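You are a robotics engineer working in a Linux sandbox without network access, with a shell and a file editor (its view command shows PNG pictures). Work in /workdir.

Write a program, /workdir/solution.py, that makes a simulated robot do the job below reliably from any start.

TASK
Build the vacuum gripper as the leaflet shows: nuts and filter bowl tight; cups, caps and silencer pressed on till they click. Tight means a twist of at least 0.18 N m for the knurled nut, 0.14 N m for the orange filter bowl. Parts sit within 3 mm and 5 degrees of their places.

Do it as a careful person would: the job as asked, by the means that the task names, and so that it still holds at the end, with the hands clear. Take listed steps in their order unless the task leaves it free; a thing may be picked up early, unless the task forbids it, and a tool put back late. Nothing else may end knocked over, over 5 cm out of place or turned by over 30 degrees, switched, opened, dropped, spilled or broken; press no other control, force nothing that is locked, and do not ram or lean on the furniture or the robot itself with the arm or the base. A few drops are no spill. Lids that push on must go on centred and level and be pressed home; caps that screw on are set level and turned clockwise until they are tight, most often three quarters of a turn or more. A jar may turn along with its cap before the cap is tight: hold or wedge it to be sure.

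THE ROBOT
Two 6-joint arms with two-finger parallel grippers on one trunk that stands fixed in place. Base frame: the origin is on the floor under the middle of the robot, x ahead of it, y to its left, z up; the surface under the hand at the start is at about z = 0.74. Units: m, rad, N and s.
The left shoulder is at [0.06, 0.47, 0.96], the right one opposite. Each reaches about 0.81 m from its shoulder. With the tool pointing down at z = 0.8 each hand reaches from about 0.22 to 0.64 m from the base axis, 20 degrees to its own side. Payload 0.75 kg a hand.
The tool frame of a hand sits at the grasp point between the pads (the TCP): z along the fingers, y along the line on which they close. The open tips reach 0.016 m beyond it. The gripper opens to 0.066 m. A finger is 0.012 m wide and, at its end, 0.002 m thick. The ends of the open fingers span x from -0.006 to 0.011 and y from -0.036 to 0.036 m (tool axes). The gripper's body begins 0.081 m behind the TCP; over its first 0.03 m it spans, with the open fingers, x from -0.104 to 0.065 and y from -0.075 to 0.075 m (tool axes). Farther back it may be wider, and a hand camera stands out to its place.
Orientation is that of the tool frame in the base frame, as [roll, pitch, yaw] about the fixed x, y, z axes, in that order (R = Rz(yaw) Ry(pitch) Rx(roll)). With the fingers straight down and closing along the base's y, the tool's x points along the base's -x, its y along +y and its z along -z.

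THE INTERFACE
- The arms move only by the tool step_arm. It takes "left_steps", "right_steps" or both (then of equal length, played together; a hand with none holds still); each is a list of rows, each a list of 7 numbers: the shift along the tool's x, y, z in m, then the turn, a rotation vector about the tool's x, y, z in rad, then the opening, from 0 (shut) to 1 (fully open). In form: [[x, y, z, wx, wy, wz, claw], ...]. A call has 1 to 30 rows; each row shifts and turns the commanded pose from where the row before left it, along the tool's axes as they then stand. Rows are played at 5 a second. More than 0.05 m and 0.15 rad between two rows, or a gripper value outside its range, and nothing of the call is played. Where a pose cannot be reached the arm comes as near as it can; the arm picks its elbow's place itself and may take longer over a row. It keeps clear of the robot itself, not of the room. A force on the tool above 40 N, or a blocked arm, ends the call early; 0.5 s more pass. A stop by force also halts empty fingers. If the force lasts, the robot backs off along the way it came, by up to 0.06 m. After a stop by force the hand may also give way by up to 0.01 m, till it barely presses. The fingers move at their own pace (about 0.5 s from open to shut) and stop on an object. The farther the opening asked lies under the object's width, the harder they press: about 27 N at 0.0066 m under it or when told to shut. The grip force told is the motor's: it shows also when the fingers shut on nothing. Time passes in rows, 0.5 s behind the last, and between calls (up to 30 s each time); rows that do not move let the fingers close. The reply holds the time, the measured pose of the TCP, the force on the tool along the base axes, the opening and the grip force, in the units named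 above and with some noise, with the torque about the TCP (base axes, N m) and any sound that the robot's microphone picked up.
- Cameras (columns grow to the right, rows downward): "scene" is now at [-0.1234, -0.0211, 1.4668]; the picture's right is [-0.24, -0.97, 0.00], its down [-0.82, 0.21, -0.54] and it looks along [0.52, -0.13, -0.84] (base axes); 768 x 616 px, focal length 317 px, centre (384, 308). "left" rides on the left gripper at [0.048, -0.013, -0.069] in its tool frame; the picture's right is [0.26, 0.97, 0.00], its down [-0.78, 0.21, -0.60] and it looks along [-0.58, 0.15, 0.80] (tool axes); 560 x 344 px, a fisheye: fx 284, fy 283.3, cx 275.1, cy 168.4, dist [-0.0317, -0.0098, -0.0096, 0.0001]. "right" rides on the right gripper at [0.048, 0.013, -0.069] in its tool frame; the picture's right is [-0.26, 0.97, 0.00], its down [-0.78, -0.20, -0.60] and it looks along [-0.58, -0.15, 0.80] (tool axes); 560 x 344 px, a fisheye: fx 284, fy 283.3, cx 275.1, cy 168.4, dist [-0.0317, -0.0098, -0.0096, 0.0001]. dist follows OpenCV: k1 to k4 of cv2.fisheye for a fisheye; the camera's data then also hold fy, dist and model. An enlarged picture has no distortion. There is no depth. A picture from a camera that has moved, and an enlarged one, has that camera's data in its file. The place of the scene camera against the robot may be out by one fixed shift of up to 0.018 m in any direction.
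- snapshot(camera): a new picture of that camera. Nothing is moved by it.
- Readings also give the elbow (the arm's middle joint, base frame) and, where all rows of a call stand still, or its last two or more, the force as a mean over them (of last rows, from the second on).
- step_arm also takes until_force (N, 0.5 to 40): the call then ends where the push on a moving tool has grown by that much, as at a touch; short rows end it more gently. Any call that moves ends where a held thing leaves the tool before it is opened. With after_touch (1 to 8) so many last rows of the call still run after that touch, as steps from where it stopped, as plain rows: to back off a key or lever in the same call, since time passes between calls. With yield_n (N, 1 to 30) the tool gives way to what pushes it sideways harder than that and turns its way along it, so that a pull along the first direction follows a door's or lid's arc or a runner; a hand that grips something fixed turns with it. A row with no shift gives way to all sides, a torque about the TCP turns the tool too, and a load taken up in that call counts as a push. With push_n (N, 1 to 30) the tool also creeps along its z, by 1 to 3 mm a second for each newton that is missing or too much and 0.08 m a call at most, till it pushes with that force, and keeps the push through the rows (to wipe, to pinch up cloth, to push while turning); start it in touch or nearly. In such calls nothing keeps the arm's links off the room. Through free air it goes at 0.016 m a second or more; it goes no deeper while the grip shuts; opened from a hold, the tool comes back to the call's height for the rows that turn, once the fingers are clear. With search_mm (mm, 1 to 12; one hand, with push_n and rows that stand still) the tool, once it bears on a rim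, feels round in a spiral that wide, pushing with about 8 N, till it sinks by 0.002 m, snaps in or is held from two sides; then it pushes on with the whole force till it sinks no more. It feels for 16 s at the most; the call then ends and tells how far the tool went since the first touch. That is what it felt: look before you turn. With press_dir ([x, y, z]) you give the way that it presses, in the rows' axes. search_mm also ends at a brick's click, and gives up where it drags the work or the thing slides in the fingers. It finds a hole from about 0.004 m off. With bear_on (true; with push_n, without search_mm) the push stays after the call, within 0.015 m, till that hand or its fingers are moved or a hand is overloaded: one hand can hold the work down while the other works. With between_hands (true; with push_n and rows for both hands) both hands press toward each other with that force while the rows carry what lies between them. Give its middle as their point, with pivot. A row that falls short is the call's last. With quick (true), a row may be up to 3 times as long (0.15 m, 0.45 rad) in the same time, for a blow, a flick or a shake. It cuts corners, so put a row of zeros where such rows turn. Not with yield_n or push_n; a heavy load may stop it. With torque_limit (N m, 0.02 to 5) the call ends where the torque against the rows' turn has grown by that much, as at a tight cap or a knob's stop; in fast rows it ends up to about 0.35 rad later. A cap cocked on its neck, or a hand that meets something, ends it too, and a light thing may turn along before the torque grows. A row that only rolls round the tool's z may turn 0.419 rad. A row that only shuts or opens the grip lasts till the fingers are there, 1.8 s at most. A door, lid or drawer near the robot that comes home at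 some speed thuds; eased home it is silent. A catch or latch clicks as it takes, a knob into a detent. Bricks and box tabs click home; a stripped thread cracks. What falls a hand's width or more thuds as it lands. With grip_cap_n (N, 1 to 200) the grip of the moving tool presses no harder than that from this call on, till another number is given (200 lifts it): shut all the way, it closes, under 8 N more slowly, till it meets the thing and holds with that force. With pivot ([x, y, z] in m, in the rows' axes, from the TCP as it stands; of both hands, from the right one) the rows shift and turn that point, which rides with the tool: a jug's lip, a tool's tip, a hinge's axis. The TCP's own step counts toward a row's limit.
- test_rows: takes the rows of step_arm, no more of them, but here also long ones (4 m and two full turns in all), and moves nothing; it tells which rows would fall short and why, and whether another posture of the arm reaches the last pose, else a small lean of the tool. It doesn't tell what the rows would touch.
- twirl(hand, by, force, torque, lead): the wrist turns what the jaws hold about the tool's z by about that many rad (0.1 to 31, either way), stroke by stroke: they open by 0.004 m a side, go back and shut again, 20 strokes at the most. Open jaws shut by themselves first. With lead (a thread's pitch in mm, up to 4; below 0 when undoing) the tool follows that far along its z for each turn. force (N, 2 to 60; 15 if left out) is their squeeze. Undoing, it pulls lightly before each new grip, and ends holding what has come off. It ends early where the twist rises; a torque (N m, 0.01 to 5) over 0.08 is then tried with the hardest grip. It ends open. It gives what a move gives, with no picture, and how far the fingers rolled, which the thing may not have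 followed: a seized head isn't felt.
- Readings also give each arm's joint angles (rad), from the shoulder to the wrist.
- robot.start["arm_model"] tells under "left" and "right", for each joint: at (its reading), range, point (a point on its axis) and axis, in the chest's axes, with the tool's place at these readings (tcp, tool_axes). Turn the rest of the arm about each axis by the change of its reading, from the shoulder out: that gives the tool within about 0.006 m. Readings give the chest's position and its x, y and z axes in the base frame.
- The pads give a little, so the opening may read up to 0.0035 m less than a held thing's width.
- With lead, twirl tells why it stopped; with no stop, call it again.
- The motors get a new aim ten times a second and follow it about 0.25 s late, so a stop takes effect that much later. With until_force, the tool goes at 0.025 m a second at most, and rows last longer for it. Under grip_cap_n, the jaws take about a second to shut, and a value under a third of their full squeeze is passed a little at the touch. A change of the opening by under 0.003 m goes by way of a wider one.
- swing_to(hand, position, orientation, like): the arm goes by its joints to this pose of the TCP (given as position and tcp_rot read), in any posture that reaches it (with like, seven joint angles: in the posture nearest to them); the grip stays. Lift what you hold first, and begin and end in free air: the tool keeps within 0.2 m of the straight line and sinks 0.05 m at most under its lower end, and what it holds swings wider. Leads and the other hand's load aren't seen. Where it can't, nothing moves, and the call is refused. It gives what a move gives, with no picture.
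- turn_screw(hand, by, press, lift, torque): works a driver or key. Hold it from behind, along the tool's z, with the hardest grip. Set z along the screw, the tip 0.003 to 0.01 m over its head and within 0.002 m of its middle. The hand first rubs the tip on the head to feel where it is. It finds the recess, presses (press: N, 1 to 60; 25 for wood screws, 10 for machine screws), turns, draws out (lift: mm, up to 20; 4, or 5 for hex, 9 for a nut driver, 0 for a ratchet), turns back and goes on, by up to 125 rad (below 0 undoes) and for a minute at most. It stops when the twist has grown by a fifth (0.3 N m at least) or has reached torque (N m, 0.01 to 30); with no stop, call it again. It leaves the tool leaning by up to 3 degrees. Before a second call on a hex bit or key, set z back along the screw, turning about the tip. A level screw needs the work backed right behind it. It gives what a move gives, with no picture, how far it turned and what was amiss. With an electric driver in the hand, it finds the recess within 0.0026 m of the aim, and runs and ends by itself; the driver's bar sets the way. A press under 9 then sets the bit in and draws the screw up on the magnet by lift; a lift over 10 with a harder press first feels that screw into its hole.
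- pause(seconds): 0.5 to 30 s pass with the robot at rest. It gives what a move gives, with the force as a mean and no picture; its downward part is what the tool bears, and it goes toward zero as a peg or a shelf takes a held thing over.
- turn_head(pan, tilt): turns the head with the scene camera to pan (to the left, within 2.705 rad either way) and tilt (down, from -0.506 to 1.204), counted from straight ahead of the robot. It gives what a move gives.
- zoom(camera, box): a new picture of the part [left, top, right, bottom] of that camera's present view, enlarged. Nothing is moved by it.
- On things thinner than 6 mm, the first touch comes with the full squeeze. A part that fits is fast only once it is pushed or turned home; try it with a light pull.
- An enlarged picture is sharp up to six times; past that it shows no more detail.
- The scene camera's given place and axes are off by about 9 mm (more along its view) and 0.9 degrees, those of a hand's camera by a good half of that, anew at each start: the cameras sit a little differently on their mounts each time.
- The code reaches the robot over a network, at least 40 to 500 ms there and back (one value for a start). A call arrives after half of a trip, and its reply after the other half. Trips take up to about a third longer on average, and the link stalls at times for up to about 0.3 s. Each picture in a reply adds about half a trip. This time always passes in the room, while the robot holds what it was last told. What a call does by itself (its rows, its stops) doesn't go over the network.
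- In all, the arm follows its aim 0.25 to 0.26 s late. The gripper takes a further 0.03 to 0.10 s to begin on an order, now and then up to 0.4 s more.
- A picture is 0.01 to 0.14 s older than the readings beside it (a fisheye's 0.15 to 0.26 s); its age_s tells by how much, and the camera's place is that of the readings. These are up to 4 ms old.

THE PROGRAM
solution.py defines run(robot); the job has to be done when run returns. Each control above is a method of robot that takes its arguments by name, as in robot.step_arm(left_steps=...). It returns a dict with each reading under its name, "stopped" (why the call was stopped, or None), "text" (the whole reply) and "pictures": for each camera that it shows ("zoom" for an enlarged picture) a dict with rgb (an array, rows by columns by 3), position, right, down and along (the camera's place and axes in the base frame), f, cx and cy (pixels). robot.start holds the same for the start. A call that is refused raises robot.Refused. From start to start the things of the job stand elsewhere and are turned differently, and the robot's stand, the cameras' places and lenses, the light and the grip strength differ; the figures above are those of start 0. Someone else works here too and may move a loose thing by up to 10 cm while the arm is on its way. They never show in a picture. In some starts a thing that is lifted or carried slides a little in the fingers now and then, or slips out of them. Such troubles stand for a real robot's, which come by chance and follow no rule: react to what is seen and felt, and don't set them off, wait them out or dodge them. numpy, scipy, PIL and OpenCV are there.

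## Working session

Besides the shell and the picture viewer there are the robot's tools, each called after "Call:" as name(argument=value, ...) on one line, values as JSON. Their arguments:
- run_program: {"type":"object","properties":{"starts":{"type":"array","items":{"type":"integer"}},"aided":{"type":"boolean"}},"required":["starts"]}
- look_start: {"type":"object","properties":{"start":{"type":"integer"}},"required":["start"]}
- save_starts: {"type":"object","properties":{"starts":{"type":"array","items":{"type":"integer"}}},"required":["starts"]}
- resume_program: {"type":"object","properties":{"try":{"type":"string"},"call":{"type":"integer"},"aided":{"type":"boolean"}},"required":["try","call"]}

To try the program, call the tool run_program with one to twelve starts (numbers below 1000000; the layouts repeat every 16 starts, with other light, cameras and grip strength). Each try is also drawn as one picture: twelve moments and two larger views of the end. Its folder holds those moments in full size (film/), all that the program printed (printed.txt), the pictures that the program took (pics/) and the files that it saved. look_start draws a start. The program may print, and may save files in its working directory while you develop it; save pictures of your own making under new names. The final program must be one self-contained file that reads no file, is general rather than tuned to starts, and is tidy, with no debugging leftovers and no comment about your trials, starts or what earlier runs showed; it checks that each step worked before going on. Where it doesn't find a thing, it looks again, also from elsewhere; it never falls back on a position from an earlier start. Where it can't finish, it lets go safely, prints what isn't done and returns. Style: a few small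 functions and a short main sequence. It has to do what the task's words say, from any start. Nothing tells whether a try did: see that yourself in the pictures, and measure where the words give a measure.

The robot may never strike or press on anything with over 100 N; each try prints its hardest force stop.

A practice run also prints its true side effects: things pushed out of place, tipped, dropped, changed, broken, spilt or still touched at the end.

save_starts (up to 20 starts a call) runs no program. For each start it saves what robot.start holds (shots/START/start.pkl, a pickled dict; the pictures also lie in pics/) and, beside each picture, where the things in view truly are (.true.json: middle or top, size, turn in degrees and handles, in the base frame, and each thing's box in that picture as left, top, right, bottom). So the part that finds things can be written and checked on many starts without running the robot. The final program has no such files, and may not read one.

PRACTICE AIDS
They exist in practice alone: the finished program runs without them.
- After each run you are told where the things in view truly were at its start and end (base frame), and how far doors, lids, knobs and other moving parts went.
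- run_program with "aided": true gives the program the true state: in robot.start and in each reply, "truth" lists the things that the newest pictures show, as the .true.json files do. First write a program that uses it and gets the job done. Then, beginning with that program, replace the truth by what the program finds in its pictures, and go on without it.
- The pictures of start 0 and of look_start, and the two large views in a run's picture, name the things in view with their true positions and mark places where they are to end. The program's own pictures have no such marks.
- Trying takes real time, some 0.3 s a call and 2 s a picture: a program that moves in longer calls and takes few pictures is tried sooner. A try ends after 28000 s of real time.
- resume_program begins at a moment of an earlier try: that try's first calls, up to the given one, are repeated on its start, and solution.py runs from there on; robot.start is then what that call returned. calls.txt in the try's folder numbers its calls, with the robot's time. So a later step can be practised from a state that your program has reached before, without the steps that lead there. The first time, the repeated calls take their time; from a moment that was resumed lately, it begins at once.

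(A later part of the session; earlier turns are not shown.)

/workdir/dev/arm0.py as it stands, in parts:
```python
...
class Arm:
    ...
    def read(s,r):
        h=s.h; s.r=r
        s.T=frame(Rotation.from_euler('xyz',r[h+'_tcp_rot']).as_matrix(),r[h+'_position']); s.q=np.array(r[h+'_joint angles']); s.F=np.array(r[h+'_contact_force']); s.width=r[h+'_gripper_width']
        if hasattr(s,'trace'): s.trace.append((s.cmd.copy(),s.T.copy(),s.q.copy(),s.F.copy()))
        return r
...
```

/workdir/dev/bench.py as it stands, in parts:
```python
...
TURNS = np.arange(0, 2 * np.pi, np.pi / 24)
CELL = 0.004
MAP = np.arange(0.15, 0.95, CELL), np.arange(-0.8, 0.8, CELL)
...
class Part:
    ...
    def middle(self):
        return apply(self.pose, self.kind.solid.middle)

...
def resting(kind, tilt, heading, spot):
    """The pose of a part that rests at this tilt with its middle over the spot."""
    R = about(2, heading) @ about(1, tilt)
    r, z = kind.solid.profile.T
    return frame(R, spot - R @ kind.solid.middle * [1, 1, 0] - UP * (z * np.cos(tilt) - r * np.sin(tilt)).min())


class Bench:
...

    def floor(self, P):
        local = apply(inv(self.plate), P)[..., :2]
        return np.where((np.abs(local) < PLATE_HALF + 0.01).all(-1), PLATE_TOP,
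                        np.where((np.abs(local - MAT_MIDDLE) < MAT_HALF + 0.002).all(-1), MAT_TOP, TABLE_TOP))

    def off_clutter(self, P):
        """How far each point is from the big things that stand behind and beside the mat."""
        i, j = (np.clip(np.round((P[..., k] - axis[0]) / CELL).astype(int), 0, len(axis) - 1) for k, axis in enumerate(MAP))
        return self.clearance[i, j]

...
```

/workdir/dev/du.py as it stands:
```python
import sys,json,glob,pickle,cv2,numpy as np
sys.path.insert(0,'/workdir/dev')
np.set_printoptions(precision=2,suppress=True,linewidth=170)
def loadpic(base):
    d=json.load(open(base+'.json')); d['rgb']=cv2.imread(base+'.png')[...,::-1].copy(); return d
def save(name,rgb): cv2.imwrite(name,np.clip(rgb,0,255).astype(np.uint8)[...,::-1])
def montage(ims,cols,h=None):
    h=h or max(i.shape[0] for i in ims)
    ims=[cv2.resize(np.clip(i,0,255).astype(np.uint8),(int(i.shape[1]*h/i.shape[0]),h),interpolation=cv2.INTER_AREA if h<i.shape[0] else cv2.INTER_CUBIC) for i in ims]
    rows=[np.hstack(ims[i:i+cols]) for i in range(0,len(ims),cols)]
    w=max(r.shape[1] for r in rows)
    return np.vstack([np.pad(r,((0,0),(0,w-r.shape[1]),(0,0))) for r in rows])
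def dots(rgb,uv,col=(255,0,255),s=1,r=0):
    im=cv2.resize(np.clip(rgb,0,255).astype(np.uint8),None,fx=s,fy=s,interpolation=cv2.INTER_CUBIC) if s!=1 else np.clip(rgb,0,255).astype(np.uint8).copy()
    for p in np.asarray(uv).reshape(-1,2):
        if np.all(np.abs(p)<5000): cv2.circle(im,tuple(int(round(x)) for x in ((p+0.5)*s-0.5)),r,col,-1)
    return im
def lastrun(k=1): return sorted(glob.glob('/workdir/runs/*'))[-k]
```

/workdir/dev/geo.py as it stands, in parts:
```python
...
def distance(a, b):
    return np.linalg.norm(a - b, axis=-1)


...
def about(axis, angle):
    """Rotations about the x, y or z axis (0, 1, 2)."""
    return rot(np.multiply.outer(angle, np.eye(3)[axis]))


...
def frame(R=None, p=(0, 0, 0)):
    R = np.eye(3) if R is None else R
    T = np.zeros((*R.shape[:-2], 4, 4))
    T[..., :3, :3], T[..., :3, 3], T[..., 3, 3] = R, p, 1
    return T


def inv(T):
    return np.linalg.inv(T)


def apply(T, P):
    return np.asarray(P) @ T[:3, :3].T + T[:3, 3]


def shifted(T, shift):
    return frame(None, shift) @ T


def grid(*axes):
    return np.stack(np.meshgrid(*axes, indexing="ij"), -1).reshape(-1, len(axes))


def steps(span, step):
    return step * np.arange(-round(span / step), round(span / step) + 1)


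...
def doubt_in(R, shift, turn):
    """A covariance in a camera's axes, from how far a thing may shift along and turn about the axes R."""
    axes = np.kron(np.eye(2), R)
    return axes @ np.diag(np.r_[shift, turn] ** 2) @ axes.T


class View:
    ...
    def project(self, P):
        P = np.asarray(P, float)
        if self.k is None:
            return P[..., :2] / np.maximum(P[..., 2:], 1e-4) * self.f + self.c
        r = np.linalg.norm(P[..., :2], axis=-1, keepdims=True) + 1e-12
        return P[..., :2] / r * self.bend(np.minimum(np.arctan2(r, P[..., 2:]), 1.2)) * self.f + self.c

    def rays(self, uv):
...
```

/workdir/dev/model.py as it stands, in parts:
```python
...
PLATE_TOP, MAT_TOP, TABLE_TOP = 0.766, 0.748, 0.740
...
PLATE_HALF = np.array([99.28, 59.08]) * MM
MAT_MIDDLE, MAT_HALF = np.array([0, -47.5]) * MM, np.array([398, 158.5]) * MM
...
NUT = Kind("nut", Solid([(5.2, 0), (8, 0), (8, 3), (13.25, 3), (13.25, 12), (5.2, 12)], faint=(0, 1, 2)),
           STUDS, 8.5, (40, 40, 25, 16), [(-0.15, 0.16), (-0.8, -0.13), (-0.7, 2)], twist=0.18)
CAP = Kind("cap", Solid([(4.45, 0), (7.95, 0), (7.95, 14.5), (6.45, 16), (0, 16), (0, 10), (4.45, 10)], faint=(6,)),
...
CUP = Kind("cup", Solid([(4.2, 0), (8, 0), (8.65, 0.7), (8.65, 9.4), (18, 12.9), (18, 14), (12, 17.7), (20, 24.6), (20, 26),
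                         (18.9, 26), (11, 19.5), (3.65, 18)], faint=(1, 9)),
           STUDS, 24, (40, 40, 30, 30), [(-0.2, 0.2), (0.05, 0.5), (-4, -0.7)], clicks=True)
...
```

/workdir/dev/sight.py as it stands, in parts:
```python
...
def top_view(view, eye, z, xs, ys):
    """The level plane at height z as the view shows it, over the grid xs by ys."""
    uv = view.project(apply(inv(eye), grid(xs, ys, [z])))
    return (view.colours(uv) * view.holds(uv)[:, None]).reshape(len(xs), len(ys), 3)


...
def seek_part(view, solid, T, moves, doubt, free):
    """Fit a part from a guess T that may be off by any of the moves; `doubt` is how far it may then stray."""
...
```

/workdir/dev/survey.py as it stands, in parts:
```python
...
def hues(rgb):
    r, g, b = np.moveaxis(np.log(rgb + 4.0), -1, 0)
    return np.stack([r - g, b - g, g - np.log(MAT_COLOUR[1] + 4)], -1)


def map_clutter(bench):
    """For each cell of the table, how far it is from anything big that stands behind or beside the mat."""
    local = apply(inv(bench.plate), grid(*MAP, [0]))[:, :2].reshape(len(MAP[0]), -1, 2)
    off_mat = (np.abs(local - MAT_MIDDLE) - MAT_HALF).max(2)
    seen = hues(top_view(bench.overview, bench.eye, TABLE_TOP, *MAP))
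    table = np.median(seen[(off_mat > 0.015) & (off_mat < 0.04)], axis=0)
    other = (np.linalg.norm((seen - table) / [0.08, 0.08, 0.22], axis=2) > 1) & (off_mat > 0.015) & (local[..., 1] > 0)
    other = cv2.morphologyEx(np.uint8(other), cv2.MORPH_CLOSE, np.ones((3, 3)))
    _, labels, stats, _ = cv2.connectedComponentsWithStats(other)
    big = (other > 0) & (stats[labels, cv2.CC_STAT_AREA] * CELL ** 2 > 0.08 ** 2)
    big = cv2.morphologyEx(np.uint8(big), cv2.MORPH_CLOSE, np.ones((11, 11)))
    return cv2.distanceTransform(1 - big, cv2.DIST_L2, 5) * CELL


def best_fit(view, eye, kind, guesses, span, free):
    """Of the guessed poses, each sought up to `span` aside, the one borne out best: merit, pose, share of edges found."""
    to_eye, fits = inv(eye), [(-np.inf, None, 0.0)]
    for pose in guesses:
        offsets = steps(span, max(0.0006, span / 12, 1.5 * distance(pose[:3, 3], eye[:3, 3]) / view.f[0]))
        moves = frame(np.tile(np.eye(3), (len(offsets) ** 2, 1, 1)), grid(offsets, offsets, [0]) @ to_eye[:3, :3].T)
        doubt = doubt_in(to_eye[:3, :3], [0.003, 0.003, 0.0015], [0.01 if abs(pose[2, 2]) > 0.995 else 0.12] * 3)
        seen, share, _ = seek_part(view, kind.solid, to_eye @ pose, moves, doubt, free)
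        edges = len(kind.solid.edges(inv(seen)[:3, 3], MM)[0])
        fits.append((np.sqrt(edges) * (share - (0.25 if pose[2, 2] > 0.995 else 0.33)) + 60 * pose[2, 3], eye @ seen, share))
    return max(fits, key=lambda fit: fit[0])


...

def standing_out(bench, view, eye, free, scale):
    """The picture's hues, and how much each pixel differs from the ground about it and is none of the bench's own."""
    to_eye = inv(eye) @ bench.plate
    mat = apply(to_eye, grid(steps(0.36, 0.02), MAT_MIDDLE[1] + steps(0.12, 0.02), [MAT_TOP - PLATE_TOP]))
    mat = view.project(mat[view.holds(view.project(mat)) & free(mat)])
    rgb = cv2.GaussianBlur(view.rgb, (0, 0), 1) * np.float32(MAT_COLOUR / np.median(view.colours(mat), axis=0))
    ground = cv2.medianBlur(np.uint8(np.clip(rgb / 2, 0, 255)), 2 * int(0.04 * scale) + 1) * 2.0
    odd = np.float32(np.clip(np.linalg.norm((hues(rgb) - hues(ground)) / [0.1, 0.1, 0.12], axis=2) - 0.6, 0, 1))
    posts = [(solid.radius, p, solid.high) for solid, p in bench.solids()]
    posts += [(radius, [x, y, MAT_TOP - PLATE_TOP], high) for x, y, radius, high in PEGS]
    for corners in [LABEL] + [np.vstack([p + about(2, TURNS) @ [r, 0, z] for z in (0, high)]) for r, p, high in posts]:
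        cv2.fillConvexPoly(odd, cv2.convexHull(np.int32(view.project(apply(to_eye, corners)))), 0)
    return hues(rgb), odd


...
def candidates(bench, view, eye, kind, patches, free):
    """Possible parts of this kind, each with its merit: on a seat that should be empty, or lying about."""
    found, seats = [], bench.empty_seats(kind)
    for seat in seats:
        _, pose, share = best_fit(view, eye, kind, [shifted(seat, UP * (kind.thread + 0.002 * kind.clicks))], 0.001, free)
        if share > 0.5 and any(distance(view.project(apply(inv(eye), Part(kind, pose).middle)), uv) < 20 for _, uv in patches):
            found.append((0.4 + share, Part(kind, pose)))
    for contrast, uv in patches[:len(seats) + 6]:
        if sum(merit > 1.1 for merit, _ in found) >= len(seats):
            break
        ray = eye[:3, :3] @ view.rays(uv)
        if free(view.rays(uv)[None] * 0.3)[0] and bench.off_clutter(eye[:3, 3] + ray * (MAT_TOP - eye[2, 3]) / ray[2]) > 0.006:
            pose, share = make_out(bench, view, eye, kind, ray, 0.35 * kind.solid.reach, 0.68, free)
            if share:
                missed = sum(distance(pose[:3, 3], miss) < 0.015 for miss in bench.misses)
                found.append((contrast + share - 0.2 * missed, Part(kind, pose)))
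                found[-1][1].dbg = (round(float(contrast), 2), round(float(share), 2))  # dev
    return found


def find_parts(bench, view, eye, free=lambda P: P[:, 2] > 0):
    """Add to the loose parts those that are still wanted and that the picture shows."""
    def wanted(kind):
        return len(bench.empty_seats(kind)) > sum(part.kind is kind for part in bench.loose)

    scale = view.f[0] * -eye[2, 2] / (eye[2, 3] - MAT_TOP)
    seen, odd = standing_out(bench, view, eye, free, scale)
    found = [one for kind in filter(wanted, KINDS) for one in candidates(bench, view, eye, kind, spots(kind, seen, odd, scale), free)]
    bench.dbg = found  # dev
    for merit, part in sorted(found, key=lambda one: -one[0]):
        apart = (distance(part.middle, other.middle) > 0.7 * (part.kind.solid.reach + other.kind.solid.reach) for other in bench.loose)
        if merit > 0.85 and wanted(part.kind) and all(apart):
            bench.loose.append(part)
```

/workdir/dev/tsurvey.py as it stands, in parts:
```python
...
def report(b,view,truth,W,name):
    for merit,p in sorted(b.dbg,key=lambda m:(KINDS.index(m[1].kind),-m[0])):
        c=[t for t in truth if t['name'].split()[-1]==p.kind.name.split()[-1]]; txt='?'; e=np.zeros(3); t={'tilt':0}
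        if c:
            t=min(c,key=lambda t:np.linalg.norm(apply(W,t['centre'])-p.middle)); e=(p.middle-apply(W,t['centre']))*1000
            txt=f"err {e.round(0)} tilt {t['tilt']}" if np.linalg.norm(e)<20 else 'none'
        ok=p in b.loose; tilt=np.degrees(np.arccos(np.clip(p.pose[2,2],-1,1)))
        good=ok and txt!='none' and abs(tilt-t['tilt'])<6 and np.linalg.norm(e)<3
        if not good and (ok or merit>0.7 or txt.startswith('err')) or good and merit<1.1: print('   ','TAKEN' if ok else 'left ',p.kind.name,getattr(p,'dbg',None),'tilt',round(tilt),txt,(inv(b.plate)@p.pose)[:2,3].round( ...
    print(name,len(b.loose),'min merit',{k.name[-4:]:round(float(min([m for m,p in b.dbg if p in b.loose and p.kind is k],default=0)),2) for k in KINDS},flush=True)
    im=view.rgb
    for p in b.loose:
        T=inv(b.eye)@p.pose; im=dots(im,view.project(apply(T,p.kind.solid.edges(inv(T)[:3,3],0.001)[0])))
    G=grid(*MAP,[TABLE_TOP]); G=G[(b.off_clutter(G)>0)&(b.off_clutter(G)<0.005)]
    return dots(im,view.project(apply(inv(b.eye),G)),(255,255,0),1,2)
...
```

```bash
cd /workdir && python3 - <<'EOF'
s=open('dev/survey.py').read()
s=s.replace("(local[..., 1] > 0)","(local[..., 1] > -0.18)")
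a=s.index('def best_fit'); b=s.index('def standing_out')
s=s[:a]+'''def oddness(bench, part):
    """How unusual it is for a loose part to lie like this: tipped over, off the mat, or not on what is under it."""
    solid, (_, _, cos), floor = part.kind.solid, part.pose[:3, 2], bench.floor(part.middle)
    lowest = part.pose[2, 3] + (solid.profile @ [-np.sqrt(max(0, 1 - cos ** 2)), cos]).min()
    return (0.08 * (cos < 0.995) + 0.04 * (floor == TABLE_TOP) + 0.15 * (floor == PLATE_TOP) + 0.15 * (abs(lowest - floor) > 0.004)
            + 0.08 * (0.3 < abs(cos) < 0.995 and floor != TABLE_TOP and part.kind is not CUP))


def fit_part(view, eye, kind, pose, span, free):
    """The part as it fits the picture best, sought up to `span` aside of this pose, and the share of its edges found."""
    to_eye = inv(eye)
    offsets = steps(span, max(0.0006, span / 12, 1.5 * distance(pose[:3, 3], eye[:3, 3]) / view.f[0]))
    moves = frame(np.tile(np.eye(3), (len(offsets) ** 2, 1, 1)), grid(offsets, offsets, [0]) @ to_eye[:3, :3].T)
    doubt = doubt_in(to_eye[:3, :3], [0.003, 0.003, 0.0015], [0.01 if abs(pose[2, 2]) > 0.995 else 0.12] * 3)
    seen, share, _ = seek_part(view, kind.solid, to_eye @ pose, moves, doubt, free)
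    pose = eye @ seen
    if kind.either_way and pose[:3, 2] @ [0.3, 0, 1] < 0:
        pose = pose @ frame(about(0, np.pi), 2 * kind.solid.middle)
    return Part(kind, pose), share


def ways_to_lie(bench, kind, start, ray, tilts):
    """The poses in which a part that is seen from `start` along the ray may rest on the plate, the mat or the table."""
    poses = []
    for floor, tilt in grid([PLATE_TOP, MAT_TOP, TABLE_TOP], [tilt for tilt in tilts if tilt < 2 or not kind.either_way]):
        spot = start + ray * (Part(kind, resting(kind, tilt, 0, floor * UP)).middle[2] - start[2]) / ray[2]
        if floor in bench.floor(spot + grid([-0.008, 0.008], [-0.008, 0.008], [0])):
            poses += [resting(kind, tilt, heading, np.r_[spot[:2], floor]) for heading in (TURNS[::3] if tilt % np.pi else [0])]
    return poses


def make_out(bench, view, eye, kind, ray, span, sure, free, guesses=()):
    """The part on this ray and the share of its edges found; short of the share `sure`, tilted poses are tried too."""
    def merit(fit):
        edges = kind.solid.edges((inv(fit[0].pose) @ eye)[:3, 3], MM)[0]
        return np.sqrt(len(edges)) * (fit[1] - 0.2 - oddness(bench, fit[0]))

    fits = [fit_part(view, eye, kind, pose, span, free) for pose in guesses]
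    for tilts in ([0, np.pi], [0.38, 0.84, 1.48, 2.5]):
        fits += [fit_part(view, eye, kind, pose, span, free) for pose in ways_to_lie(bench, kind, eye[:3, 3], ray, tilts)]
        part, share = max(fits, key=merit, default=(None, 0.0))
        if share > sure:
            break
    return part, share


'''+s[b:]
s=s.replace('''    for corners in [LABEL] + [np.vstack([p + about(2, TURNS) @ [r, 0, z] for z in (0, high)]) for r, p, high in posts]:
        cv2.fillConvexPoly(odd, cv2.convexHull(np.int32(view.project(apply(to_eye, corners)))), 0)
    return hues(rgb), odd
''','''    for corners in [np.vstack([p + about(2, TURNS) @ [r, 0, z] for z in (0, high)]) for r, p, high in posts]:
        odd[covered(view, apply(to_eye, corners))] = 0
    odd[covered(view, apply(to_eye, LABEL)) & (np.abs(seen[..., :2]).max(2) < 0.11)] = 0
    return seen, odd
''')
s=s.replace('''    odd = np.float32(np.clip(np.linalg.norm((hues(rgb) - hues(ground)) / [0.1, 0.1, 0.12], axis=2) - 0.6, 0, 1))''','''    seen = hues(rgb)
    odd = np.clip(np.linalg.norm((seen - hues(ground)) / [0.1, 0.1, 0.12], axis=2) - 0.6, 0, 1)''')
s=s.replace('''def standing_out''','''def covered(view, P):
    """The pixels within the outline of these points."""
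    return cv2.fillConvexPoly(np.zeros(view.rgb.shape[:2], np.uint8), cv2.convexHull(np.int32(view.project(P))), 1) > 0


def standing_out''')
a=s.index('    for seat in seats:\n        _, pose, share = best_fit'); b=s.index('def find_parts')
s=s[:a]+'''    for seat in seats:
        part, share = fit_part(view, eye, kind, shifted(seat, UP * (kind.thread + 0.002 * kind.clicks)), 0.001, free)
        if share > 0.5 and any(distance(view.project(apply(inv(eye), part.middle)), uv) < 20 for _, uv in patches):
            found.append((0.4 + share, part))
    for contrast, uv in patches[:len(seats) + 8]:
        if sum(merit > 1.15 for merit, _ in found) >= len(seats):
            break
        ray = eye[:3, :3] @ view.rays(uv)
        if free(view.rays(uv)[None] * 0.3)[0] and bench.off_clutter(eye[:3, 3] + ray * (0.755 - eye[2, 3]) / ray[2]) > 0:
            part, share = make_out(bench, view, eye, kind, ray, 0.35 * kind.solid.reach, 0.68, free)
            if share:
                missed = sum(distance(part.middle, miss) < 0.015 for miss in bench.misses)
                found.append((contrast + share - oddness(bench, part) - 0.2 * missed, part))
                part.dbg = (round(float(contrast), 2), round(float(share), 2))  # dev
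    return found


'''+s[b:]
s=s.replace("merit > 0.85 and","merit > 0.7 and")
open('dev/survey.py','w').write(s)
s=open('dev/tsurvey.py').read()
s=s.replace("    print(name,len(b.loose)","    for t in truth:\n        if not any(np.linalg.norm(apply(W,t['centre'])-p.middle)<0.02 for p in b.loose): print('    MISSING',t['name'],t['tilt'],apply(inv(b.plate)@W,t['centre']).round(3),b.off_clutter(apply(W,t['centre'])))\n    print(name,len(b.loose)").replace("merit<1.1","merit<0.95")
open('dev/tsurvey.py','w').write(s)
EOF
cat > dev/ts.sh <<'EOF'
cd /workdir; (python3 dev/tsurvey.py 0 1 2 3 4 5 6 7 > /tmp/s1.txt 2>&1 & python3 dev/tsurvey.py 9 10 11 12 13 14 15 > /tmp/s2.txt 2>&1; wait); cat /tmp/s1.txt /tmp/s2.txt | cut -c1-150
EOF
sh dev/ts.sh
```

```text
0 3s 17 min merit {'idge': 1.5, 'bowl': 1.28, 'acer': 1.38, 'nut': 1.28, 'cap': 1.46, 'ncer': 1.2, 'cup': 1.23}
    MISSING blue spacer 90 [-0.19  0.14 -0.02] 0.0
1 3s 16 min merit {'idge': 1.37, 'bowl': 1.25, 'acer': 1.35, 'nut': 1.32, 'cap': 1.44, 'ncer': 1.41, 'cup': 1.27}
    left  nut (0.47, 0.7) tilt 85 none [ 0.61 -0.01]
    MISSING suction cup 0 [-0.02  0.11 -0.01] 0.012
2 15s 16 min merit {'idge': 1.39, 'bowl': 1.33, 'acer': 1.19, 'nut': 1.2, 'cap': 1.39, 'ncer': 1.4, 'cup': 1.15}
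3 6s 17 min merit {'idge': 1.5, 'bowl': 1.21, 'acer': 1.35, 'nut': 1.21, 'cap': 1.4, 'ncer': 1.26, 'cup': 1.12}
    left  filter cartridge (0.43, 0.78) tilt 46 none [0.09 0.04]
    left  nut (0.37, 0.54) tilt 145 none [-0.07 -0.15]
    TAKEN cup (0.54, 0.73) tilt 0 err [ 8. -5. -8.] tilt 0 [0.26 0.12]
4 5s 17 min merit {'idge': 1.34, 'bowl': 1.3, 'acer': 1.35, 'nut': 1.28, 'cap': 1.41, 'ncer': 1.29, 'cup': 1.21}
    TAKEN spacer (0.55, 0.82) tilt 0 err [-9. -2.  8.] tilt 0 [-0.28  0.12]
    left  nut (0.44, 0.63) tilt 140 none [0.7  0.15]
5 3s 17 min merit {'idge': 1.49, 'bowl': 1.25, 'acer': 1.17, 'nut': 1.33, 'cap': 1.43, 'ncer': 1.31, 'cup': 1.2}
    TAKEN cup (0.43, 0.56) tilt 53 err [ 1. -0. -0.] tilt 54 [0.27 0.12]
6 12s 17 min merit {'idge': 1.47, 'bowl': 1.29, 'acer': 1.35, 'nut': 1.25, 'cap': 1.44, 'ncer': 1.42, 'cup': 0.86}
    TAKEN nut (0.44, 0.91) tilt 0 err [ 7.  0. -8.] tilt 0 [-0.04  0.12]
    TAKEN nut (0.51, 0.79) tilt 144 err [1. 0. 3.] tilt 37 [-0.15  0.13]
    TAKEN nut (0.42, 0.85) tilt 49 none [ 0.59 -0.02]
    MISSING knurled nut 0 [-0.32 -0.15 -0.01] 0.38835353
7 7s 17 min merit {'idge': 1.36, 'bowl': 1.26, 'acer': 1.33, 'nut': 1.15, 'cap': 1.26, 'ncer': 1.41, 'cup': 1.2}
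9 3s 17 min merit {'idge': 1.49, 'bowl': 1.28, 'acer': 1.38, 'nut': 1.29, 'cap': 1.43, 'ncer': 1.32, 'cup': 1.2}
10 16s 17 min merit {'idge': 1.47, 'bowl': 1.15, 'acer': 1.33, 'nut': 1.26, 'cap': 1.37, 'ncer': 1.33, 'cup': 1.24}
    TAKEN nut (0.45, 0.55) tilt 49 none [0.7  0.15]
    left  nut (0.32, 0.47) tilt 88 none [-0.29 -0.02]
    left  nut (0.29, 0.41) tilt 0 err [ 5.  0. -0.] tilt 0 [-0.1  -0.17]
    left  nut (0.16, 0.33) tilt 0 err [-9.  1. -0.] tilt 0 [-0.1  -0.18]
    MISSING knurled nut 0 [-0.1  -0.17 -0.01] 0.36157522
11 7s 17 min merit {'idge': 1.46, 'bowl': 1.27, 'acer': 1.3, 'nut': 0.88, 'cap': 1.43, 'ncer': 1.32, 'cup': 1.17}
    left  nut (0.42, 0.75) tilt 47 none [ 0.6  -0.02]
    left  nut (0.45, 0.55) tilt 145 none [-0.07 -0.13]
12 5s 17 min merit {'idge': 1.48, 'bowl': 1.27, 'acer': 1.34, 'nut': 1.24, 'cap': 1.26, 'ncer': 1.39, 'cup': 1.24}
    left  filter cartridge (0.44, 0.41) tilt 87 none [0.25 0.12]
    left  nut (0.52, 0.45) tilt 49 none [-0.29  0.09]
13 5s 17 min merit {'idge': 1.38, 'bowl': 1.24, 'acer': 1.35, 'nut': 1.27, 'cap': 1.39, 'ncer': 1.32, 'cup': 1.21}
    left  nut (0.41, 0.69) tilt 48 none [ 0.59 -0.02]
14 5s 17 min merit {'idge': 1.46, 'bowl': 1.28, 'acer': 1.31, 'nut': 1.17, 'cap': 1.39, 'ncer': 1.41, 'cup': 1.23}
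15 5s 17 min merit {'idge': 1.49, 'bowl': 1.22, 'acer': 1.36, 'nut': 1.21, 'cap': 1.43, 'ncer': 1.38, 'cup': 1.22}
```

```bash
cd /workdir && python3 dev/tsurvey.py 1 2 7 11 >/dev/null
```

```text
(no output)
```

View /tmp/a.png

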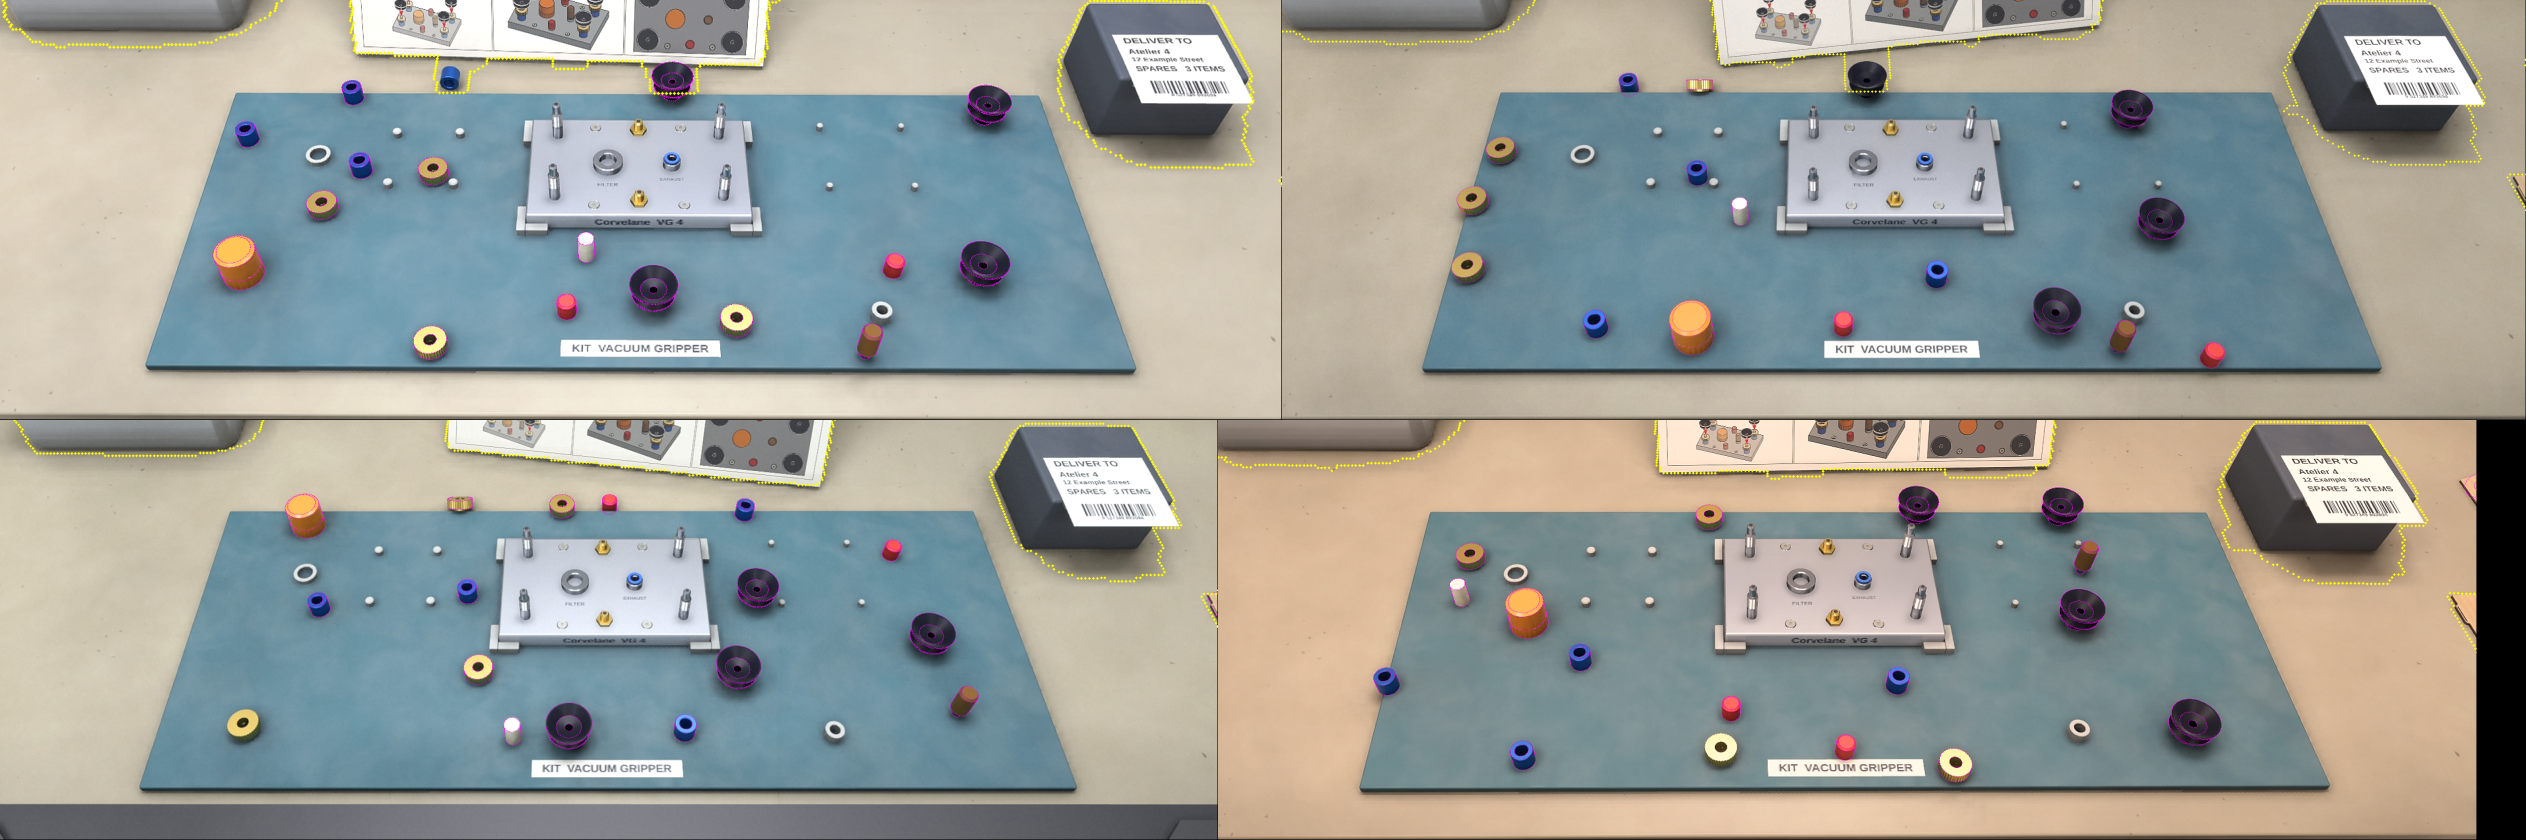

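```bash
cd /workdir && python3 - <<'EOF'
s=open('dev/survey.py').read()
a=s.index('def map_clutter'); b=s.index('def fit_part')
s=s[:a]+'''def map_clutter(bench):
    """For each cell of the table, how far it is from anything big that stands behind or beside the mat."""
    cells = grid(*MAP, [0]).reshape(len(MAP[0]), -1, 3)
    seen, off_mat = hues(top_view(bench.overview, bench.eye, TABLE_TOP, *MAP)), bench.off_mat(cells)
    table = np.median(seen[(off_mat > 0.015) & (off_mat < 0.04)], axis=0)
    other = np.linalg.norm((seen - table) / [0.08, 0.08, 0.22], axis=2) > 1
    big = np.uint8(other & (off_mat > 0.015) & (cells[..., 0] > bench.plate[0, 3] - 0.18))
    for operation, size in ((cv2.MORPH_CLOSE, 3), (cv2.MORPH_OPEN, 2), (cv2.MORPH_CLOSE, 11), (cv2.MORPH_OPEN, 17)):
        big = cv2.morphologyEx(big, operation, np.ones((size, size)))
    return cv2.distanceTransform(1 - big, cv2.DIST_L2, 5) * CELL


def oddness(bench, part):
    """How unusual it is for a loose part to lie like this: tipped over, off the mat, or not on what is under it."""
    cos, floor = part.pose[2, 2], bench.floor(part.middle)
    lowest = part.pose[2, 3] + (part.kind.solid.profile @ [-np.sqrt(max(0, 1 - cos ** 2)), cos]).min()
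    propped = 0.3 < abs(cos) < 0.995 and floor != TABLE_TOP and part.kind is not CUP
    return (0.08 * sum([cos < 0.995, cos < -0.3, propped]) + 0.15 * sum([floor == PLATE_TOP, abs(lowest - floor) > 0.004])
            + 0.03 * (floor == TABLE_TOP) + 8 * max(0, bench.off_mat(part.middle)) ** 2)


'''+s[b:]
s=s.replace("0.35 * kind.solid.reach","0.5 * kind.solid.reach").replace("(cv2.MORPH_OPEN, 2), ","")
open('dev/survey.py','w').write(s)
s=open('dev/bench.py').read()
a=s.index('    def floor'); b=s.index('    def off_clutter')
s=s[:a]+'''    def off_mat(self, P):
        return (np.abs(apply(inv(self.plate), P)[..., :2] - MAT_MIDDLE) - MAT_HALF).max(-1)

    def off_plate(self, P):
        return (np.abs(apply(inv(self.plate), P)[..., :2]) - PLATE_HALF - 0.01).max(-1)

    def floor(self, P):
        return np.where(self.off_plate(P) < 0, PLATE_TOP, np.where(self.off_mat(P) < 0.002, MAT_TOP, TABLE_TOP))

'''+s[b:]
open('dev/bench.py','w').write(s)
s=open('dev/model.py').read()
s=s.replace("(-0.8, -0.13)","(-0.8, -0.1)")
open('dev/model.py','w').write(s)
EOF
sh dev/ts.sh | grep -v left; python3 dev/tsurvey.py 1 2 9 14 >/dev/null
```

```text
0 2s 17 min merit {'idge': 1.5, 'bowl': 1.28, 'acer': 1.38, 'nut': 1.23, 'cap': 1.46, 'ncer': 1.2, 'cup': 1.22}
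1 4s 17 min merit {'idge': 1.37, 'bowl': 1.25, 'acer': 1.35, 'nut': 1.32, 'cap': 1.44, 'ncer': 1.41, 'cup': 1.28}
    TAKEN cup (0.53, 0.72) tilt 0 err [ 8. -1. -8.] tilt 0 [-0.02  0.12]
2 24s 17 min merit {'idge': 1.39, 'bowl': 1.33, 'acer': 1.19, 'nut': 1.15, 'cap': 1.39, 'ncer': 1.4, 'cup': 1.16}
3 8s 17 min merit {'idge': 1.5, 'bowl': 1.21, 'acer': 1.35, 'nut': 1.21, 'cap': 1.4, 'ncer': 1.26, 'cup': 1.11}
    TAKEN cup (0.54, 0.73) tilt 0 err [ 8. -5. -8.] tilt 0 [0.26 0.12]
4 5s 17 min merit {'idge': 1.34, 'bowl': 1.3, 'acer': 1.35, 'nut': 1.28, 'cap': 1.41, 'ncer': 1.29, 'cup': 1.21}
    TAKEN spacer (0.55, 0.82) tilt 0 err [-9. -2.  8.] tilt 0 [-0.28  0.12]
5 9s 17 min merit {'idge': 1.49, 'bowl': 1.25, 'acer': 1.18, 'nut': 1.29, 'cap': 1.43, 'ncer': 1.31, 'cup': 1.14}
    TAKEN cup (0.43, 0.55) tilt 53 err [ 1. -0. -0.] tilt 54 [0.27 0.12]
6 10s 17 min merit {'idge': 1.47, 'bowl': 1.29, 'acer': 1.35, 'nut': 1.25, 'cap': 1.44, 'ncer': 1.42, 'cup': 0.87}
    TAKEN nut (0.39, 0.91) tilt 0 err [ 7.  0. -8.] tilt 0 [-0.04  0.12]
    TAKEN nut (0.49, 0.79) tilt 144 err [1. 0. 3.] tilt 37 [-0.15  0.13]
7 9s 17 min merit {'idge': 1.36, 'bowl': 1.26, 'acer': 1.33, 'nut': 1.09, 'cap': 1.27, 'ncer': 1.41, 'cup': 1.19}
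9 3s 17 min merit {'idge': 1.49, 'bowl': 1.28, 'acer': 1.38, 'nut': 1.3, 'cap': 1.43, 'ncer': 1.32, 'cup': 1.19}
10 18s 17 min merit {'idge': 1.47, 'bowl': 1.14, 'acer': 1.33, 'nut': 1.26, 'cap': 1.38, 'ncer': 1.33, 'cup': 1.24}
11 7s 17 min merit {'idge': 1.46, 'bowl': 1.27, 'acer': 1.3, 'nut': 1.22, 'cap': 1.43, 'ncer': 1.32, 'cup': 1.18}
12 6s 17 min merit {'idge': 1.48, 'bowl': 1.27, 'acer': 1.34, 'nut': 1.23, 'cap': 1.27, 'ncer': 1.39, 'cup': 1.24}
13 6s 17 min merit {'idge': 1.38, 'bowl': 1.23, 'acer': 1.35, 'nut': 1.26, 'cap': 1.34, 'ncer': 1.32, 'cup': 1.21}
14 4s 17 min merit {'idge': 1.46, 'bowl': 1.28, 'acer': 1.31, 'nut': 1.21, 'cap': 1.39, 'ncer': 1.41, 'cup': 1.22}
15 5s 17 min merit {'idge': 1.49, 'bowl': 1.17, 'acer': 1.36, 'nut': 1.19, 'cap': 1.43, 'ncer': 1.38, 'cup': 1.22}
```

View /tmp/a.png

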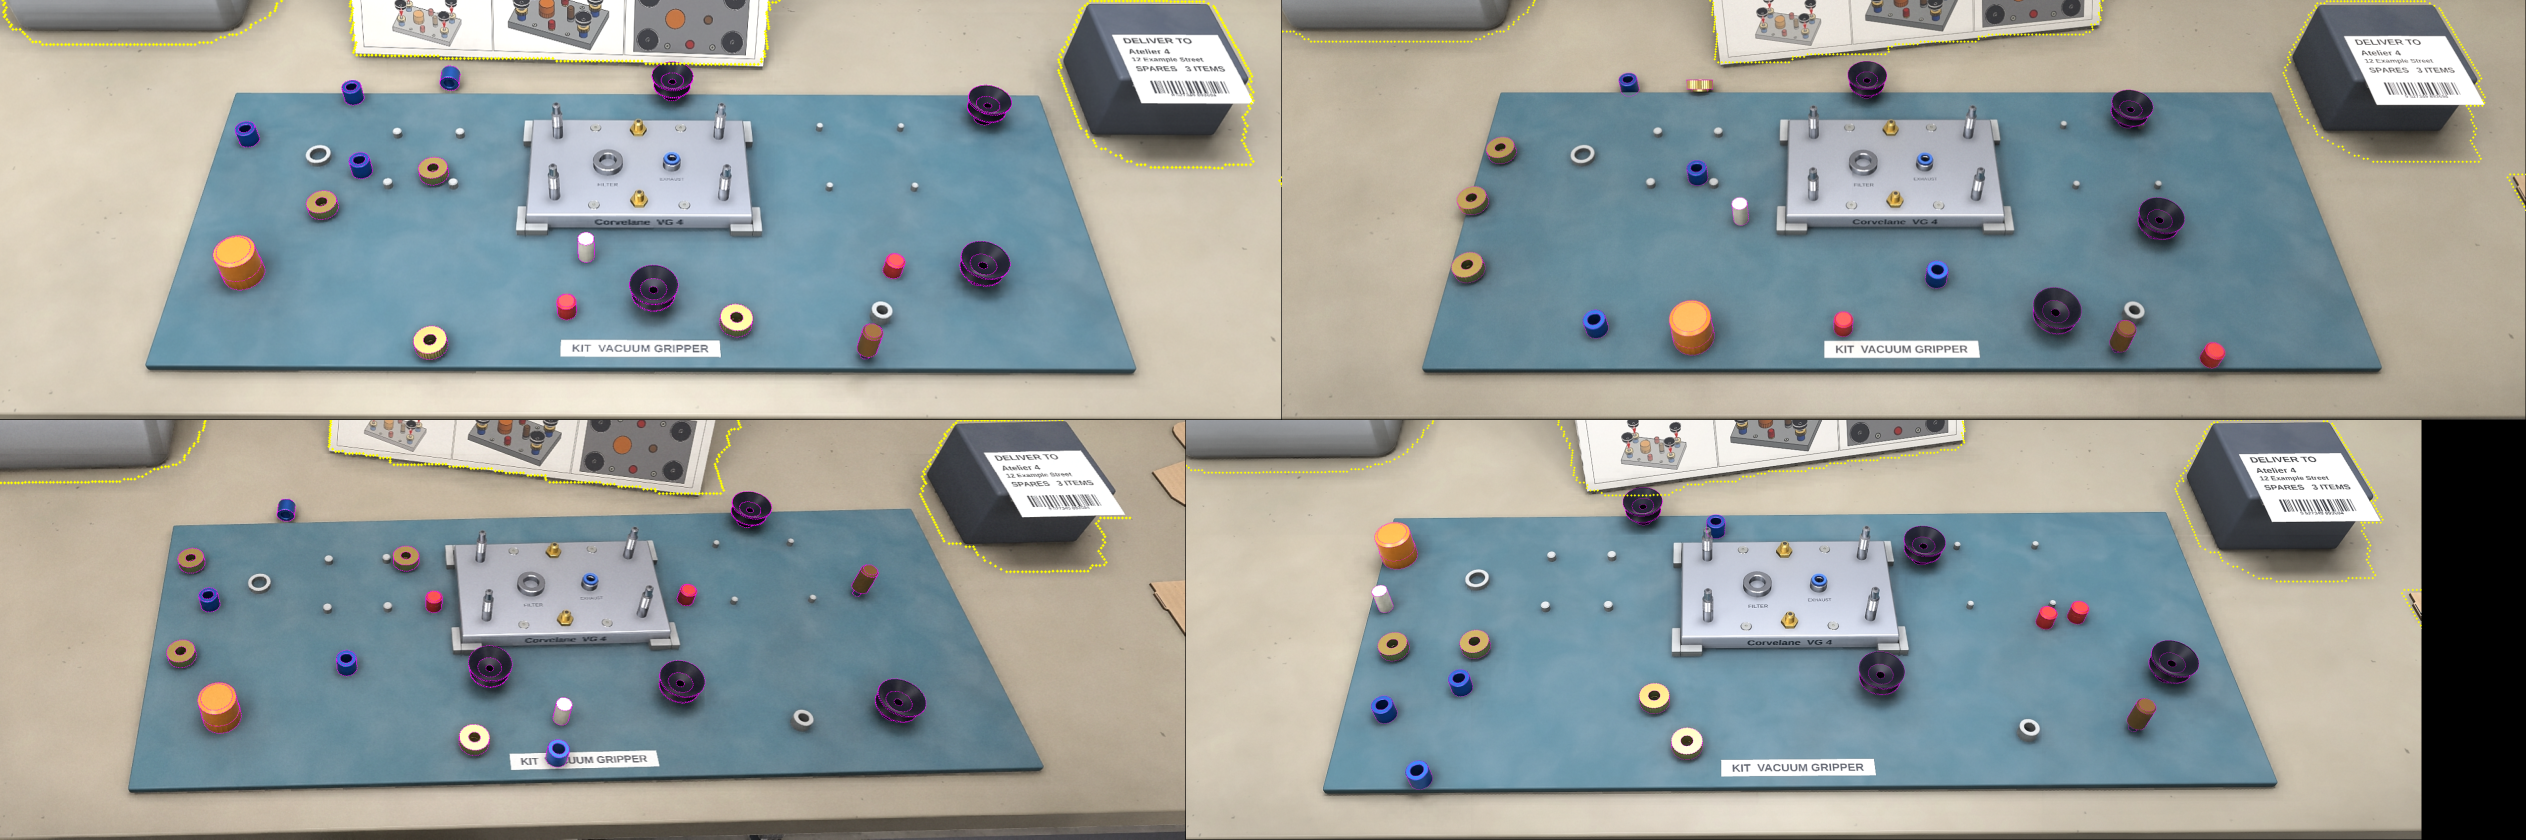

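```bash
cd /workdir && cat dev/survey.py | sed -n 20,150p
```

```text
                       view.rgb, borderMode=cv2.BORDER_TRANSPARENT)
    return view


def hues(rgb):
    r, g, b = np.moveaxis(np.log(rgb + 4.0), -1, 0)
    return np.stack([r - g, b - g, g - np.log(MAT_COLOUR[1] + 4)], -1)


def map_clutter(bench):
    """For each cell of the table, how far it is from anything big that stands behind or beside the mat."""
    cells = grid(*MAP, [0]).reshape(len(MAP[0]), -1, 3)
    seen, off_mat = hues(top_view(bench.overview, bench.eye, TABLE_TOP, *MAP)), bench.off_mat(cells)
    table = np.median(seen[(off_mat > 0.015) & (off_mat < 0.04)], axis=0)
    other = np.linalg.norm((seen - table) / [0.08, 0.08, 0.22], axis=2) > 1
    big = np.uint8(other & (off_mat > 0.015) & (cells[..., 0] > bench.plate[0, 3] - 0.18))
    for operation, size in ((cv2.MORPH_CLOSE, 3), (cv2.MORPH_CLOSE, 11), (cv2.MORPH_OPEN, 17)):
        big = cv2.morphologyEx(big, operation, np.ones((size, size)))
    return cv2.distanceTransform(1 - big, cv2.DIST_L2, 5) * CELL


def oddness(bench, part):
    """How unusual it is for a loose part to lie like this: tipped over, off the mat, or not on what is under it."""
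    cos, floor = part.pose[2, 2], bench.floor(part.middle)
    lowest = part.pose[2, 3] + (part.kind.solid.profile @ [-np.sqrt(max(0, 1 - cos ** 2)), cos]).min()
    propped = 0.3 < abs(cos) < 0.995 and floor != TABLE_TOP and part.kind is not CUP
    return (0.08 * sum([cos < 0.995, cos < -0.3, propped]) + 0.15 * sum([floor == PLATE_TOP, abs(lowest - floor) > 0.004])
            + 0.03 * (floor == TABLE_TOP) + 8 * max(0, bench.off_mat(part.middle)) ** 2)


def fit_part(view, eye, kind, pose, span, free):
    """The part as it fits the picture best, sought up to `span` aside of this pose, and the share of its edges found."""
    to_eye = inv(eye)
    offsets = steps(span, max(0.0006, span / 12, 1.5 * distance(pose[:3, 3], eye[:3, 3]) / view.f[0]))
    moves = frame(np.tile(np.eye(3), (len(offsets) ** 2, 1, 1)), grid(offsets, offsets, [0]) @ to_eye[:3, :3].T)
    doubt = doubt_in(to_eye[:3, :3], [0.003, 0.003, 0.0015], [0.01 if abs(pose[2, 2]) > 0.995 else 0.12] * 3)
    seen, share, _ = seek_part(view, kind.solid, to_eye @ pose, moves, doubt, free)
    pose = eye @ seen
    if kind.either_way and pose[:3, 2] @ [0.3, 0, 1] < 0:
        pose = pose @ frame(about(0, np.pi), 2 * kind.solid.middle)
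    return Part(kind, pose), share


def ways_to_lie(bench, kind, start, ray, tilts):
    """The poses in which a part that is seen from `start` along the ray may rest on the plate, the mat or the table."""
    poses = []
    for floor, tilt in grid([PLATE_TOP, MAT_TOP, TABLE_TOP], [tilt for tilt in tilts if tilt < 2 or not kind.either_way]):
        spot = start + ray * (Part(kind, resting(kind, tilt, 0, floor * UP)).middle[2] - start[2]) / ray[2]
        if floor in bench.floor(spot + grid([-0.008, 0.008], [-0.008, 0.008], [0])):
            poses += [resting(kind, tilt, heading, np.r_[spot[:2], floor]) for heading in (TURNS[::3] if tilt % np.pi else [0])]
    return poses


def make_out(bench, view, eye, kind, ray, span, sure, free, guesses=()):
    """The part on this ray and the share of its edges found; short of the share `sure`, tilted poses are tried too."""
    def merit(fit):
        edges = kind.solid.edges((inv(fit[0].pose) @ eye)[:3, 3], MM)[0]
        return np.sqrt(len(edges)) * (fit[1] - 0.2 - oddness(bench, fit[0]))

    fits = [fit_part(view, eye, kind, pose, span, free) for pose in guesses]
    for tilts in ([0, np.pi], [0.38, 0.84, 1.48, 2.5]):
        fits += [fit_part(view, eye, kind, pose, span, free) for pose in ways_to_lie(bench, kind, eye[:3, 3], ray, tilts)]
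        part, share = max(fits, key=merit, default=(None, 0.0))
        if share > sure:
            break
    return part, share


def covered(view, P):
    """The pixels within the outline of these points."""
    return cv2.fillConvexPoly(np.zeros(view.rgb.shape[:2], np.uint8), cv2.convexHull(np.int32(view.project(P))), 1) > 0


def standing_out(bench, view, eye, free, scale):
    """The picture's hues, and how much each pixel differs from the ground about it and is none of the bench's own."""
    to_eye = inv(eye) @ bench.plate
    mat = apply(to_eye, grid(steps(0.36, 0.02), MAT_MIDDLE[1] + steps(0.12, 0.02), [MAT_TOP - PLATE_TOP]))
    mat = view.project(mat[view.holds(view.project(mat)) & free(mat)])
    rgb = cv2.GaussianBlur(view.rgb, (0, 0), 1) * np.float32(MAT_COLOUR / np.median(view.colours(mat), axis=0))
    ground = cv2.medianBlur(np.uint8(np.clip(rgb / 2, 0, 255)), 2 * int(0.04 * scale) + 1) * 2.0
    seen = hues(rgb)
    odd = np.clip(np.linalg.norm((seen - hues(ground)) / [0.1, 0.1, 0.12], axis=2) - 0.6, 0, 1)
    posts = [(solid.radius, p, solid.high) for solid, p in bench.solids()]
    posts += [(radius, [x, y, MAT_TOP - PLATE_TOP], high) for x, y, radius, high in PEGS]
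    for corners in [np.vstack([p + about(2, TURNS) @ [r, 0, z] for z in (0, high)]) for r, p, high in posts]:
        odd[covered(view, apply(to_eye, corners))] = 0
    odd[covered(view, apply(to_eye, LABEL)) & (np.abs(seen[..., :2]).max(2) < 0.11)] = 0
    return seen, odd


def spots(kind, seen, odd, scale):
    """The middles of the patches that are like this kind in colour and size, the clearest first, and how clear each is."""
    beyond = np.maximum(kind.colour[:, 0] - seen, seen - kind.colour[:, 1]) / [0.08, 0.08, 0.15]
    like = cv2.resize(np.float32(odd * np.clip(1 - beyond.max(2), 0, 1)), None, fx=0.5, fy=0.5, interpolation=cv2.INTER_AREA)
    size = 0.2 * kind.solid.reach * scale
    peaks = cv2.GaussianBlur(like, (0, 0), size) - 1.5 * cv2.GaussianBlur(like, (0, 0), 3 * size)
    v, u = np.nonzero((peaks == cv2.dilate(peaks, np.ones((4 * int(size) + 1,) * 2))) & (peaks > 0.1))
    return sorted(zip(peaks[v, u], 2 * np.column_stack([u, v]) + 0.5), key=lambda spot: -spot[0])


def candidates(bench, view, eye, kind, patches, free):
    """Possible parts of this kind, each with its merit: on a seat that should be empty, or lying about."""
    found, seats = [], bench.empty_seats(kind)
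    for seat in seats:
        part, share = fit_part(view, eye, kind, shifted(seat, UP * (kind.thread + 0.002 * kind.clicks)), 0.001, free)
        if share > 0.5 and any(distance(view.project(apply(inv(eye), part.middle)), uv) < 20 for _, uv in patches):
            found.append((0.4 + share, part))
    for contrast, uv in patches[:len(seats) + 8]:
        if sum(merit > 1.15 for merit, _ in found) >= len(seats):
            break
        ray = eye[:3, :3] @ view.rays(uv)
        if free(view.rays(uv)[None] * 0.3)[0] and bench.off_clutter(eye[:3, 3] + ray * (0.755 - eye[2, 3]) / ray[2]) > 0:
            part, share = make_out(bench, view, eye, kind, ray, 0.5 * kind.solid.reach, 0.68, free)
            if share:
                missed = sum(distance(part.middle, miss) < 0.015 for miss in bench.misses)
                found.append((contrast + share - oddness(bench, part) - 0.2 * missed, part))
                part.dbg = (round(float(contrast), 2), round(float(share), 2))  # dev
    return found


def find_parts(bench, view, eye, free=lambda P: P[:, 2] > 0):
    """Add to the loose parts those that are still wanted and that the picture shows."""
    def wanted(kind):
        return len(bench.empty_seats(kind)) > sum(part.kind is kind for part in bench.loose)

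    scale = view.f[0] * -eye[2, 2] / (eye[2, 3] - MAT_TOP)
    seen, odd = standing_out(bench, view, eye, free, scale)
    found = [one for kind in filter(wanted, KINDS) for one in candidates(bench, view, eye, kind, spots(kind, seen, odd, scale), free)]
    bench.dbg = found  # dev
    for merit, part in sorted(found, key=lambda one: -one[0]):
        apart = (distance(part.middle, other.middle) > 0.7 * (part.kind.solid.reach + other.kind.solid.reach) for other in bench.loose)
```

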